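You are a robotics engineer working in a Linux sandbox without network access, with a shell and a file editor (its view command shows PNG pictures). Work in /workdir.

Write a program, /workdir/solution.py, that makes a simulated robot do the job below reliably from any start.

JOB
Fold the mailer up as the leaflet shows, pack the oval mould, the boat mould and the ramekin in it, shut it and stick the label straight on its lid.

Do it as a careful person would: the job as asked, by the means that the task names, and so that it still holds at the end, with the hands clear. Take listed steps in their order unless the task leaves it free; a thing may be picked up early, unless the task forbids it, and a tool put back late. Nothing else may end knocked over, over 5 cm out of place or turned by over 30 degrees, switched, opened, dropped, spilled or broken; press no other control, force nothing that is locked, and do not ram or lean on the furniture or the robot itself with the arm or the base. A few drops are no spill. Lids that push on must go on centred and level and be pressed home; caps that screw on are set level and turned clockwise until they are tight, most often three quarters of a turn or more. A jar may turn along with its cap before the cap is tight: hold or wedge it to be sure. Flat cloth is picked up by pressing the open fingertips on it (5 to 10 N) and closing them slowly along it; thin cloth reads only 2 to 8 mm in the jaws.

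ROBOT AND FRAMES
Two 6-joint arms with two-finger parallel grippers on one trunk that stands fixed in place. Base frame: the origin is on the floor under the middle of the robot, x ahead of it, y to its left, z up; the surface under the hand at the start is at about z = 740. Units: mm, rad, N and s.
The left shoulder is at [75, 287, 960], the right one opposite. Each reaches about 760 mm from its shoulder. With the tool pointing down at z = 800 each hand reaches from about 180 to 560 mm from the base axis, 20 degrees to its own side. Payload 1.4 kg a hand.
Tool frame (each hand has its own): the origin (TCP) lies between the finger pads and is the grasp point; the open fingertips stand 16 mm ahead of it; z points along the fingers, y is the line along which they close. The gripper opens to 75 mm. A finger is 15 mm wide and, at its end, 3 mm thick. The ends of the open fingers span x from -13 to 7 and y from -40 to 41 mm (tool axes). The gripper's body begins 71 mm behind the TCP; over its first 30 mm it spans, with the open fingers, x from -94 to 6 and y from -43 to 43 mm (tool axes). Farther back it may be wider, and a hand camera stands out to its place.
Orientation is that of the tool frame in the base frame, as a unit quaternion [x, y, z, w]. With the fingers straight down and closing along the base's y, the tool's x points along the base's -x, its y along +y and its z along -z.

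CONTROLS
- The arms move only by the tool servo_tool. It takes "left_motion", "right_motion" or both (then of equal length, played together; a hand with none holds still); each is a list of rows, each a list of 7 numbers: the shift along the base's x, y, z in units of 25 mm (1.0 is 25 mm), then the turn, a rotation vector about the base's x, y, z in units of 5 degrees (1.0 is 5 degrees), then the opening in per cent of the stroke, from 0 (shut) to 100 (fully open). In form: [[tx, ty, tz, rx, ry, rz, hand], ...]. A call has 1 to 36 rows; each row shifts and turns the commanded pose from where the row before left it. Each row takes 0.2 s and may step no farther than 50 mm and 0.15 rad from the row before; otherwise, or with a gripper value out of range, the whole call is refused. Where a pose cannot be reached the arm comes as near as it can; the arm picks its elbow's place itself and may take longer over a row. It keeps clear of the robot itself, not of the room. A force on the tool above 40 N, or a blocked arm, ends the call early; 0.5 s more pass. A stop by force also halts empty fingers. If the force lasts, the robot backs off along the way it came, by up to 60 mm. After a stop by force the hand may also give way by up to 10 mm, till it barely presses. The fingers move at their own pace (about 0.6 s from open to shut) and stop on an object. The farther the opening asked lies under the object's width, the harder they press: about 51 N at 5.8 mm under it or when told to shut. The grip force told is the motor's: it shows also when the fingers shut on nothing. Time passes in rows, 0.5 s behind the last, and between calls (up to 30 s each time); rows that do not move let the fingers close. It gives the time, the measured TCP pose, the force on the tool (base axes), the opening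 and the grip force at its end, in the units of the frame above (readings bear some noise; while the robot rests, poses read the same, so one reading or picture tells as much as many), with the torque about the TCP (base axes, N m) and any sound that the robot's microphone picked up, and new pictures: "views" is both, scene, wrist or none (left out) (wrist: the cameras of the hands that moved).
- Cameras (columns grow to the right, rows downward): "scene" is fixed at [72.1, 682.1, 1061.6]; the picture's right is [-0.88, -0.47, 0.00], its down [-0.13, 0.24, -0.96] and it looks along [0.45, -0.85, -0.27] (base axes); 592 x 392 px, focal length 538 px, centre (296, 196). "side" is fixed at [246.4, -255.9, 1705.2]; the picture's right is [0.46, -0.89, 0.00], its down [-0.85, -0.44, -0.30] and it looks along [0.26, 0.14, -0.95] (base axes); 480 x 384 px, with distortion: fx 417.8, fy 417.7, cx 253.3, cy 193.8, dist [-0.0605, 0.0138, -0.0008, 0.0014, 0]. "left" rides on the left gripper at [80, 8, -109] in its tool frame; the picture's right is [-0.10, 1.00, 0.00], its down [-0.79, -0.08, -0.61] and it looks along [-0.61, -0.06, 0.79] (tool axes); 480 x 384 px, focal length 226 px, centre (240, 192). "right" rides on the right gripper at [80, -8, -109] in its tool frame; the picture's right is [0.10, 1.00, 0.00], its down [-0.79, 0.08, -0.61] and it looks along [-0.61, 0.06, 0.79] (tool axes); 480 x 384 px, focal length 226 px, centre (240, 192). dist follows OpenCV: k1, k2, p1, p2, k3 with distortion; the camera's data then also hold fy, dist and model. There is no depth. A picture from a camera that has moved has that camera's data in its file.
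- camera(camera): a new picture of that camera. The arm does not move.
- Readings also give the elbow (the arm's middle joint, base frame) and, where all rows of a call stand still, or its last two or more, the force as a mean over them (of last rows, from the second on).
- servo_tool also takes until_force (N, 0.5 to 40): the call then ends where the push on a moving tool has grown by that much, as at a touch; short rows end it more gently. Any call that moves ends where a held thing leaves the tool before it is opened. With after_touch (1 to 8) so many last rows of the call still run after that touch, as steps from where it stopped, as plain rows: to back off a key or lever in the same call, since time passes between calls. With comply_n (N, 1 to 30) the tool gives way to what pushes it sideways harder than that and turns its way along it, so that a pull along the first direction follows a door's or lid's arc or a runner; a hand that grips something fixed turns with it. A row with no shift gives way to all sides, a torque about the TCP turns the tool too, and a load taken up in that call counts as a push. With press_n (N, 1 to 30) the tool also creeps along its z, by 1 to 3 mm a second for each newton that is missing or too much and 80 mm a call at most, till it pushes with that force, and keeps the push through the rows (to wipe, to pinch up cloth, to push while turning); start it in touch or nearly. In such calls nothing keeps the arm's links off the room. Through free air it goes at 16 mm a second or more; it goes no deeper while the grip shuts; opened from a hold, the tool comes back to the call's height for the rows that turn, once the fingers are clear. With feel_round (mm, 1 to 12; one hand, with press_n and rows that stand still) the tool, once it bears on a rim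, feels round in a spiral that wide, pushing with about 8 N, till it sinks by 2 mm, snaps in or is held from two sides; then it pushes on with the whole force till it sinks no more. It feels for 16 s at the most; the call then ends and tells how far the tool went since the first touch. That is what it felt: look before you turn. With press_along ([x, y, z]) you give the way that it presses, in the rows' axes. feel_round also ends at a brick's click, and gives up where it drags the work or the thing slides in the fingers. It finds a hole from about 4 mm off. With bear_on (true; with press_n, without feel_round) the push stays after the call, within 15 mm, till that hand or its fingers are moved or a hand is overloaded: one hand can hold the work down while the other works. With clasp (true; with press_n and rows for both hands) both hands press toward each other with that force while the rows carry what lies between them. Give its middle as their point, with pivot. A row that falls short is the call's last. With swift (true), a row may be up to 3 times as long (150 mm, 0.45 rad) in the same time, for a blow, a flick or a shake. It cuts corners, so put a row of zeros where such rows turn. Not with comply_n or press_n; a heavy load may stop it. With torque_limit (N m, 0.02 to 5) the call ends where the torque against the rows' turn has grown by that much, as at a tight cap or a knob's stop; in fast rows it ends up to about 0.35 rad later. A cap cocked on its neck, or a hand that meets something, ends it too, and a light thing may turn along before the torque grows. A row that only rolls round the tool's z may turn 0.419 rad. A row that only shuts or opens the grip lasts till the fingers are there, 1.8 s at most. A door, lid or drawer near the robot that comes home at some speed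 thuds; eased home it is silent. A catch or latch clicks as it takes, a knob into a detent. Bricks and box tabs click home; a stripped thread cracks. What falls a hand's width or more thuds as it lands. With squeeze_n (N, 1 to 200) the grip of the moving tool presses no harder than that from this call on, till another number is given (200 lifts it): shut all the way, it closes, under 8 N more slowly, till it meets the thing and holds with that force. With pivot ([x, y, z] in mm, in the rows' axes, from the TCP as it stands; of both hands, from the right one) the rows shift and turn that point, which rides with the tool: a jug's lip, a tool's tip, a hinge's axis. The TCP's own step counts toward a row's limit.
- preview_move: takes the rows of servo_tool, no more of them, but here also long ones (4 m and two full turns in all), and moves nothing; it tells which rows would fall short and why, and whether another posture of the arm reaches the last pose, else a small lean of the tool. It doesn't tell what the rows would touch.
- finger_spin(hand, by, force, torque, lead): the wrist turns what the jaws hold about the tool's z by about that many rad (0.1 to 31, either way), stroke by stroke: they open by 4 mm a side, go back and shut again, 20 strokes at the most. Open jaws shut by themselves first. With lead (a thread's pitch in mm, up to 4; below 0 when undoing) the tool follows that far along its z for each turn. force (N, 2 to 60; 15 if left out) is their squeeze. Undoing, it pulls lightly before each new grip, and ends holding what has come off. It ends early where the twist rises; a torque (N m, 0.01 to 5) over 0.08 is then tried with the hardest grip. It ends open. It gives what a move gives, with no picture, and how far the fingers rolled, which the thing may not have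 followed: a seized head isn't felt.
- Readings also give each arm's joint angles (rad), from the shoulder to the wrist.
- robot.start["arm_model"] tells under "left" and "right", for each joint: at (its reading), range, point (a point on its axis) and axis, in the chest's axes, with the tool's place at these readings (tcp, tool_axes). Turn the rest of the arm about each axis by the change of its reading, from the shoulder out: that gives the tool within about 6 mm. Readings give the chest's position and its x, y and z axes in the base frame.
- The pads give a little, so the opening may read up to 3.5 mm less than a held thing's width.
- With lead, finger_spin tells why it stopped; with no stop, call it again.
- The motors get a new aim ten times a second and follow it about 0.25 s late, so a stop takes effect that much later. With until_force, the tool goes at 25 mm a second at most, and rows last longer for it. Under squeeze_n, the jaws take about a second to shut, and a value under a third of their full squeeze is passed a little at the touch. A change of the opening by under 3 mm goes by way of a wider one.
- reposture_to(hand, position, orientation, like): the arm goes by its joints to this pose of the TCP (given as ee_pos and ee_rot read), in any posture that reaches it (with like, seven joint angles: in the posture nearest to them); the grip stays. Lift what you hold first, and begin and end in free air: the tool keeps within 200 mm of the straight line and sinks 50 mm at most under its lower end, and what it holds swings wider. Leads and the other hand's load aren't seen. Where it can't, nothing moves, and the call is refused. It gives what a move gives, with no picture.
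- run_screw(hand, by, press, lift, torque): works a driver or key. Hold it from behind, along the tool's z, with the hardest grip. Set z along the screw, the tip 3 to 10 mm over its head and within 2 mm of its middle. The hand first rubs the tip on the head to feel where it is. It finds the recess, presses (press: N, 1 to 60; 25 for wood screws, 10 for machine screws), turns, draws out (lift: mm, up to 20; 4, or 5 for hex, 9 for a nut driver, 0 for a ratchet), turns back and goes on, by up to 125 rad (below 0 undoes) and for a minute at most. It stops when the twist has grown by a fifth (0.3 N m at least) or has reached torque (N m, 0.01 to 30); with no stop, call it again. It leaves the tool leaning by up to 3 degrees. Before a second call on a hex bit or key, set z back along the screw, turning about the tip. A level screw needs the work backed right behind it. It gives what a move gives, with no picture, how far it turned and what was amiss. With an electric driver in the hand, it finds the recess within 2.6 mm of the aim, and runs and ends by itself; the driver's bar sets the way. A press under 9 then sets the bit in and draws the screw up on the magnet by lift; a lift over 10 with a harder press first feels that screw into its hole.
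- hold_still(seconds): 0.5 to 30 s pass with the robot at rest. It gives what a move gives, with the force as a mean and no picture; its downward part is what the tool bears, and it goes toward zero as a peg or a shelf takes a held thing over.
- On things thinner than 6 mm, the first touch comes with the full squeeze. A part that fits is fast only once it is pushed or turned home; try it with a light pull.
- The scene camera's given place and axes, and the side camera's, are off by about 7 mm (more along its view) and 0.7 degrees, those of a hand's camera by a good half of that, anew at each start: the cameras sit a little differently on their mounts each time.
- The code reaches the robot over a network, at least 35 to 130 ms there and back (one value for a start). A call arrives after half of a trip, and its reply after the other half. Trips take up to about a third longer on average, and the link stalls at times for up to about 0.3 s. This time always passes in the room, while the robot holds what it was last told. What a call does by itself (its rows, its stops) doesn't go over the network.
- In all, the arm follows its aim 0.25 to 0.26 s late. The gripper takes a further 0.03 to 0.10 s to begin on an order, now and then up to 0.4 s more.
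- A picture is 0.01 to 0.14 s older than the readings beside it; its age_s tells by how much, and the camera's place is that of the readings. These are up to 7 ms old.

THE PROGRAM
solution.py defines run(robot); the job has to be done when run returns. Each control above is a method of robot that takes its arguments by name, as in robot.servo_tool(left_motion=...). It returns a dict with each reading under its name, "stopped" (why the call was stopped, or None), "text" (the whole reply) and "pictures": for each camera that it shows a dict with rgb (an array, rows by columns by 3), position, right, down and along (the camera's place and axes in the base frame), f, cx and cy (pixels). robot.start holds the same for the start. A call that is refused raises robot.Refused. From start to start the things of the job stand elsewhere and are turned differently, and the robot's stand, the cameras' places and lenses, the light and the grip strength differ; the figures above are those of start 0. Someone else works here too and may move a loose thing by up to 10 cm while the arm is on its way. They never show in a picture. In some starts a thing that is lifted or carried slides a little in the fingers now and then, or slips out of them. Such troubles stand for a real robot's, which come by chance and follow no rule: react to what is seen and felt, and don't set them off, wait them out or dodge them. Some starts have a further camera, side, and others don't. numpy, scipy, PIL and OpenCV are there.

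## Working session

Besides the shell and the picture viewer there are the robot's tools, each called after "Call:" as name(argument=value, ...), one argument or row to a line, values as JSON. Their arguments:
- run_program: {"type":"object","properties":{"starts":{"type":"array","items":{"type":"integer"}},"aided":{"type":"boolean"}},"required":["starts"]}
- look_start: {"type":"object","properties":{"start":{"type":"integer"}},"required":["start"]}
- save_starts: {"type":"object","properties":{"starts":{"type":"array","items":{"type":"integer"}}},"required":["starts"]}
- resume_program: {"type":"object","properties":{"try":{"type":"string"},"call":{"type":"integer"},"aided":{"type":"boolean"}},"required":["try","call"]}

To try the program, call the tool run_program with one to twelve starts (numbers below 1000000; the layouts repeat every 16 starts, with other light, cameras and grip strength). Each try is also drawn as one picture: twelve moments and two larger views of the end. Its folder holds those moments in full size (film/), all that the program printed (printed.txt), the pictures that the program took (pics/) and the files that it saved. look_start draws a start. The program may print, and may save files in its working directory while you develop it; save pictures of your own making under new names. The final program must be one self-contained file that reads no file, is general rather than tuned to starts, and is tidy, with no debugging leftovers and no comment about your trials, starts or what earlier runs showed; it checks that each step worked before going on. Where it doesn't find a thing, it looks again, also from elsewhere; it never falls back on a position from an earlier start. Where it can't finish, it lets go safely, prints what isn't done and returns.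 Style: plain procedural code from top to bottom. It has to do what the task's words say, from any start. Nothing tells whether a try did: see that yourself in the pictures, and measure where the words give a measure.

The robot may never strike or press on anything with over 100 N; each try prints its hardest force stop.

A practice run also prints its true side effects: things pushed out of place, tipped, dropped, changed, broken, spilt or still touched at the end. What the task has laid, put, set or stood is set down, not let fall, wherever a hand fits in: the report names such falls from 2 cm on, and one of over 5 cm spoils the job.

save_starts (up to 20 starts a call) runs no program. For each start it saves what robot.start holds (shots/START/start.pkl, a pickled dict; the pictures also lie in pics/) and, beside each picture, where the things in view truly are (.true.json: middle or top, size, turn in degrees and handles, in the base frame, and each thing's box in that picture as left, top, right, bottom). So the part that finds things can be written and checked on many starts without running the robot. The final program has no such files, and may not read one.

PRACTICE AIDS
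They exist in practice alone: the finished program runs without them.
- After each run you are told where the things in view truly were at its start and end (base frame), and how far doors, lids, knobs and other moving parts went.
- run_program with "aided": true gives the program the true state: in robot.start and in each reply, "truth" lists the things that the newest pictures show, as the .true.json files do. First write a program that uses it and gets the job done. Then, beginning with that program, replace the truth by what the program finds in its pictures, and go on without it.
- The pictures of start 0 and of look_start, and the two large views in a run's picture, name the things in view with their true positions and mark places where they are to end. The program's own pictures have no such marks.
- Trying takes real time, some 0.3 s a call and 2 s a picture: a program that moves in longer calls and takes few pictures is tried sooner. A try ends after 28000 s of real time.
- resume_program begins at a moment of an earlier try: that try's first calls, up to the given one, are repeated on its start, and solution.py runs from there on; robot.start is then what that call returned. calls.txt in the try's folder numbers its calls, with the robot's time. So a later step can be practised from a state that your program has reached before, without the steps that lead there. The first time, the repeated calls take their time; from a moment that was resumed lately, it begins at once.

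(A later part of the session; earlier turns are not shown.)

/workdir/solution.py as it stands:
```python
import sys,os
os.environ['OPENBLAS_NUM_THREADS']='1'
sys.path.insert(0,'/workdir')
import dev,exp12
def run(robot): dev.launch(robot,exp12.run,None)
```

```bash
cd /workdir; ls; cat mk.sh o.sh
```

```text
__pycache__
cal.py
calan.py
calan2.py
calan3.py
core.py
dev.py
devlog.py
exp1.py
exp10.py
exp11.py
exp12.py
exp2.py
exp3.py
exp4.py
exp5.py
exp6.py
exp7.py
exp8.py
exp9.py
kin.py
lid.py
lid_070.py
lid_075.py
lid_old.py
mk.sh
mkstub.sh
mont.py
mountfit.py
o.sh
ops.py
outl.py
outl2.py
pics
replay.py
runs
shape.py
shots
solution.py
start0
steps.py
t1.py
t2.py
vis.py
viz.py
#!/bin/bash
# usage: mk.sh module func [run mark]   -> writes stub; prints call number for resume
RES=None
if [ -n "$3" ]; then RES="'/workdir/runs/$3/mark_$4.pkl'"; python3 -c "import pickle;print('resume call',pickle.load(open($RES,'rb'))[0])"; fi
cat > /workdir/solution.py <<EE
import sys,os
os.environ['OPENBLAS_NUM_THREADS']='1'
sys.path.insert(0,'/workdir')
import dev,$1
def run(robot): dev.launch(robot,$1.$2,$RES)
EE
#!/bin/bash
# print out.txt of the newest run(s)
n=${1:-$(ls /workdir/runs | tail -1 | cut -c1-3)}
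for d in /workdir/runs/${n}_*; do echo "== $(basename $d)"; tail -n ${2:-60} $d/out.txt | cut -c1-260; done
```

```bash
cd /workdir; cat core.py ops.py
```

```text
import numpy as np
from kin import *
HANDS=('left','right')
OTHER={'left':'right','right':'left'}
KP=np.array([80,80,80,10,10,10.])
BAND=np.radians([[-0.55,-1.7,-1.5,-1.0,-0.75,-0.85],[0.55,1.6,0.9,1.1,0.65,0.8]])
PLAY=np.radians([0.11,0.1,0.05,0.05,0.07,0.03])
FLEX=np.radians([0,0.13,0.1,0.6,0.7,0.2])
LAG=np.array([0,0,0,0.8,0.8,0.8])
TIP=np.array([1,0,16.])
TABLE=740.
S={}
def mark(name): pass
def sag(h,q):
    T,P,A=fk(h,q)
    c=np.array([(P[1]+P[2])/2,(P[2]+P[3])/2,(P[3]+P[4])/2,P[5],T[:3,3]+T[:3,:3]@[-35,0,-90]]); m=np.array([1.2,0.9,0.45,0.35,0.7])*9.81e-3
    tau=[0]+[A[j]@np.cross(m[j-1:]@(c[j-1:]-P[j]),[0,0,-1]) for j in range(1,6)]
    return FLEX*(tau-np.array([0,7,6,0.3,0,0]))
def begin(r):
    for h in HANDS:
        q=six(r,h)
        S[h]=dict(q=q,qc=q.copy(),Tc=readpose(r,h),band=BAND.copy(),way=np.zeros(6),off=np.zeros(6),grip=r[h+'_width'],F=np.zeros(3))
        S[h]['aim']=true_pose(h)
    S['r']=r
def joints(h):
    s=S[h]; return s['q']+s['off']+sag(h,s['q'])
def true_pose(h): return fk(h,joints(h))[0]
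def at(T,p): return np.asarray(p,float)@T[:3,:3].T+T[:3,3]
def tip(h,pt=TIP): return at(true_pose(h),pt)
def tool(az,tilt,roll,p,pt=TIP):
    R=rotv([0,0,np.radians(az)])@rotv([0,np.radians(180-tilt),0])@rotv([0,0,np.radians(roll)])
    return pose(R,np.array(p,float)-R@pt)
def shifted(T,d): return pose(T[:3,:3],T[:3,3]+d)
def line(T0,T1,step=25,rstep=0.1,pt=TIP):
    a,b=at(T0,pt),at(T1,pt); rv=logr(T1[:3,:3]@T0[:3,:3].T)
    n=int(max(1,np.ceil(np.linalg.norm(b-a)/step),np.ceil(np.linalg.norm(rv)/rstep)))
    out=[]
    for t in np.arange(1,n+1)/n:
        R=rotv(rv*t)@T0[:3,:3]; out.append(pose(R,a+(b-a)*t-R@pt))
    return out
def commands(h,track):
    s=S[h]; q=(s['qd'] if np.any(s['F'][:3]) and 'qd' in s else s['q']).copy(); way=s['way'].copy(); seed=joints(h); out=[]; driven=np.zeros(6,bool); first=q; worst=0
    for T,g,F in track:
        seed,err=ik(h,T,seed)
        worst=max(worst,err)
        qd=seed-s['off']; qd=qd-sag(h,qd); d=qd-q; go=np.abs(d)>np.radians([0.06,0.06,0.08,0.12,0.15,0.3])
        way=np.where(go,np.sign(d),way); q=np.where(go,qd,q); driven|=go
        load=np.zeros(6)
        if np.any(F[:3]):
            Tt,P,A=fk(h,seed); load=(np.cross(A,at(Tt,F[3:6] if len(F)>3 else TIP)-P)@F[:3]+(A@F[6:] if len(F)>6 else 0))/1000/KP
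        lead=np.where(way>0,s['band'][1],np.where(way<0,s['band'][0],0))
        out.append((q+lead+load,g,way,q))
    if worst>3: print('UNREACH',h,round(worst),T[:3,3].round())
    if worst>40: raise RuntimeError('out of reach')
    qs=np.array([first]+[o[3] for o in out]); haste=np.r_[LAG*(qs[2:]-qs[:-2])/2,np.zeros((1,6))]
    over=np.max([np.maximum(o[0]-HI,LO-o[0]) for o in out],0)
    if over.max()>0.02: print('CLIP',h,np.degrees(np.maximum(over,0)).round())
    return [(np.clip(o[0]+d,LO,HI),*o[1:]) for o,d in zip(out,haste)],driven
def take(r):
    S['r']=r; S.setdefault('heard',[]).extend(w for w in('click','thud') if w in r['text'])
    for h in HANDS: S[h]['q']=six(r,h)-PLAY*S[h]['way']
def rows_for(plan,n):
    """rows of servo_tool that lead through the planned joint commands, and the plan's index for each row"""
    last={h:S[h]['Tc'] for h in plan}; rows={h:[] for h in plan}; index=[]
    for k in range(n):
        Ts={h:fk(h,plan[h][k][0])[0] for h in plan}
        ds={h:np.r_[Ts[h][:3,3]-last[h][:3,3],logr(Ts[h][:3,:3]@last[h][:3,:3].T)] for h in plan}
        m=int(max(max(np.linalg.norm(d[:3])/49,np.linalg.norm(d[3:])/0.148) for d in ds.values()))+1
        for h,d in ds.items():
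            rows[h]+=[[*map(float,d[:3]/m/25),*map(float,np.degrees(d[3:])/m/5),float(np.clip(plan[h][k][1]/0.75,0,100))]]*m
        last=Ts; index+=[k]*m
    return rows,index,last
def play(robot,tracks,views='none',learn=True,again=3,**opts):
    n=max(len(t) for t in tracks.values()); tracks={h:t+t[-1:]*(n-len(t)) for h,t in tracks.items()}; plan={}; driven={}
    for h,t in tracks.items(): plan[h],driven[h]=commands(h,[(T,t[k-1][1] if 0<k<n-1 else w,F) for k,(T,w,F) in enumerate(t)])
    rows,index,last=rows_for(plan,n)
    for a in range(0,len(index),36):
        r=robot.servo_tool(views=views if a+36>=len(index) else 'none',**{h+'_motion':rows[h][a:a+36] for h in plan},**opts)
        for h in plan: S[h]['way']=plan[h][-1][2]; S[h]['grip']=tracks[h][-1][1]
        take(r)
        if r['stopped']:
            print('STOP',r['stopped'][:70])
            idle={h:[(S[h]['aim'],S[h]['grip'],S[h]['F'])] for h in HANDS if h not in plan}
            for h in HANDS:
                S[h].update(qc=six(r,h),Tc=readpose(r,h))
                if h in plan or not np.any(S[h]['F'][:3]): S[h].update(way=np.zeros(6),aim=true_pose(h),F=np.zeros(3))
            if 'left the tool' not in r['stopped'] or not again: return r
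            k=index[min(a+int(r['stopped'].split('row ')[1].split()[0]),len(index)-1)]
            return play(robot,{**idle,**{h:t[k:]+t[-1:] for h,t in tracks.items()}},views,False,again-1,**opts)
        for k in r:
            if 'reach' in k or 'clear' in k: print('NOTE',k,r[k])
    for h in plan:
        s=S[h]; s.update(qc=plan[h][-1][0],qd=plan[h][-1][3],Tc=last[h],aim=tracks[h][-1][0],F=tracks[h][-1][2])
        if learn and not np.any(s['F'][:3]):
            short=np.clip(plan[h][-1][3]-s['q'],-0.01,0.01)
            for j in np.flatnonzero(driven[h]): s['band'][int(s['way'][j]>0),j]+=0.6*short[j]
    return r
def track(h,poses,grip=None,F=(0,0,0),step=25,rstep=0.1,still=1,start=None):
    g=S[h]['grip'] if grip is None else grip; T0=S[h]['aim'] if start is None else start; out=[]
    for T in poses: out+=line(T0,T,step,rstep); T0=T
    return [(T,g,np.array(F,float)) for T in out+[T0]*still]
def miss(h): return tip(h)-at(S[h]['aim'],TIP)
def settle(robot,hands,tol=1.2):
    for i in range(4):
        off=[h for h in hands if np.linalg.norm(miss(h))>tol]
        if not off: break
        play(robot,{h:track(h,[],still=1) for h in off})
def go(robot,h,*poses,views='none',tol=None,learn=True,opts={},**kw):
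    r=play(robot,{h:track(h,poses,**kw)},views,learn,**opts)
    if tol is not None: settle(robot,[h],tol)
    return S['r']
def lean(h,back,out,spin,p,pt=TIP):
    """tool pose with its point pt at p; the wrist leans toward the robot and to the hand's own side, and spin turns the camera from the robot to that side"""
    s=SIDE[h]; k=np.sin(np.radians(spin))**2; turn=lambda *v:rotv(np.radians(v))
    R=turn(0,-back*k,0)@turn(-out*s,0,0)@turn(0,-back*(1-k),0)@turn(0,0,-spin*s)@np.diag([-1.,1,-1])
    return pose(R,np.array(p,float)-R@pt)
from cal import *
from dev import P,mark
import dev
def bt(az,tilt,roll,p,pt=TIP): return S['box']@tool(az,tilt,roll,p,pt)
def bv(F): return S['box'][:3,:3]@np.array(F,float)
def where(h,pt=TIP): return at(inv(S['box']),tip(h,pt)).round(1)
def finger(side,w=75): return np.array([1,side*w/2,16.])
def hold(robot,h,az,tilt,roll,p,F=12,grip=0):
    go(robot,h,bt(az,tilt,roll,[p[0],p[1],90]),bt(az,tilt,roll,[p[0],p[1],15]),grip=grip,step=35,tol=2)
    go(robot,h,bt(az,tilt,roll,[p[0],p[1],4]),step=5,learn=False)
    go(robot,h,F=(0,0,-F),still=3)
def seq(h,items,g=None,step=8,pt=TIP):
    out=[];T0=S[h]['aim']; g=S[h]['grip'] if g is None else g
    for T,F in items:
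        out+=[(t,g,np.r_[bv(F),pt]) for t in line(T0,T,step,0.1,pt)]; T0=T
    return out+[out[-1]]
def A(*names):
    t={dev.short(a['name']):a['now'] for a in dev.R[0].known.values() if 'now' in a}
    new={dev.short(a['name']) for a in dev.R[0].last.get('truth') or []}
    return ' '.join(f"{n}{'=' if n in new else '~'}{t.get(n,'?')}" for n in names)
def bl(h,att,p,pt=TIP): return S['box']@lean(h,*att,[p[0],p[1]*SIDE[h],p[2]],pt)
def press(robot,h,att,p,F=18,grip=0,z=3):
    go(robot,h,bl(h,att,[*p,z+40]),bl(h,att,[*p,z+10]),grip=grip,step=35,tol=2.5)
    play(robot,{h:track(h,[bl(h,att,[*p,z])],step=5,still=0)+track(h,[],F=(0,0,-F),still=3,start=bl(h,att,[*p,z]))})
def polar(c,r,a): return c[0]+r*np.cos(np.radians(a)),c[1]+r*np.sin(np.radians(a))
def key(att,p,w=0,F=(0,0,0)): return np.r_[att,p,w,F].astype(float)
def kpose(h,k,side=0):
    s=SIDE[h]; pt=np.array([1,side*s*k[6]/2,16.])
    return S['box']@lean(h,*k[:3],k[3:6]*[1,s,1],pt),k[6],np.r_[bv(k[7:]*[1,s,1]),pt]
def path(h,keys,side=0,step=8,fast=30,still=1):
    T,w,F=kpose(h,keys[0],side); F0=F if np.any(S[h]['F'][:3]) else np.zeros(3)
    out=[(t,w,F0) for t in line(S[h]['aim'],T,fast,0.13)[:-1]]+[(T,w,F)]
    for a,b in zip(keys,keys[1:]):
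        n=int(max(1,np.ceil(np.linalg.norm((b-a)[3:6])/step),np.ceil(np.abs(b-a)[:3].max()/6),np.ceil(abs(b-a)[6]/12),np.ceil(np.abs(b-a)[7:].max()/6)))
        out+=[kpose(h,a+(b-a)*t,side) for t in np.arange(1,n+1)/n]
    return out+out[-1:]*still
def run_keys(robot,h,*keys,views='none',tol=None,**kw):
    play(robot,{h:path(h,keys,**kw)},views)
    if tol: settle(robot,[h],tol)
def cs(a): return np.cos(np.radians(a)),np.sin(np.radians(a))
def press(robot,h,att,p,F=18,w=0,z=3):
    run_keys(robot,h,key(att,[*p,z+45],w),key(att,[*p,z+10],w),step=20,tol=2.5)
    run_keys(robot,h,key(att,[*p,z+10],w),key(att,[*p,z],w),key(att,[*p,z],w,(0,0,-F)),step=5,still=2)
def at_box(h,side=0): return where(h,np.array([1,side*SIDE[h]*S['r'][h+'_width']/2,16.]))*[1,SIDE[h],1]
L,R='left','right'
def true_box():
    a=[a for a in dev.R[0].known.values() if a['name']=='mailer'][0]
    return planar(a['centre'][0],a['centre'][1],a['yaw']+90)
def angles():
    m={'front wall':'front','back wall':'back','lid':'lid','tuck flap':'flap'}
    for s,t in(('left','L'),('right','R')):
        m.update({f'{s} outer wall':'outer'+t,f'{s} wall top':'top'+t,f'{s} inner wall':'inner'+t,f'{s} front ear':'fear'+t,f'{s} back ear':'bear'+t,f'{s} lid wing':'wing'+t})
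    return {m[a['name'][7:]]:a['now'] for a in dev.R[0].known.values() if 'now' in a and a['name'][7:] in m}
def sync():
    if 'G' not in S: S['G']=S['box']@inv(true_box())
    S['box']=S['G']@true_box(); S['ang']={'lid':4,**S.get('ang',{}),**angles()}
def both(robot,views='none',**ks): return play(robot,ks,views)
def yielding(h,p,n):
    T,P_,A_=fk(h,joints(h)); return ((np.cross(A_,p-P_)@n)**2/KP).sum()/1000
def push(robot,h,keys,N,side=0,most=14,slack=4,grow=0,log=None,step=6):
    """follow keys whose last three entries give the way of the load, and adapt the push to how far the tip lags"""
    for a,b in zip(keys,keys[1:]):
        N+=grow
        for _ in range(3):
            k=lambda k:np.r_[k[:7],k[7:]*N]
            play(robot,{h:path(h,[k(a),k(b)],side,step)[1:]}); a=b
            T,_,F=kpose(h,b,side); p=tip(h,F[3:]); lag=(at(T,F[3:])-p)@F[:3]
            if log: P(log,b[3:6],at_box(h,side),'N',round(N,1),'lag',round(lag,1))
            N=np.clip(N+0.9*lag/yielding(h,p,F[:3]),0.1,most)
            if lag<slack or N==most: break
    return N
def spot(name,x,y,off,**ang):
    """a point beside a panel, given as on the flat blank, and the panel's inward normal"""
    T=frames(ang)[IDX[name]]; return at(T,[x,y,THICK/2+off]),T[:3,2]
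def ramp(t,ts,vs): return np.interp(t,ts,vs)
def trace(robot,h,tr,n=2,names=(),side=0):
    for i in range(0,len(tr),n):
        play(robot,{h:tr[i:i+n]}); T,_,F=tr[i:i+n][-1]
        P(' tr',(at(inv(S['box'])@T,F[3:] if len(F)>3 else TIP)*[1,SIDE[h],1]),at_box(h,side),A(*names))
```

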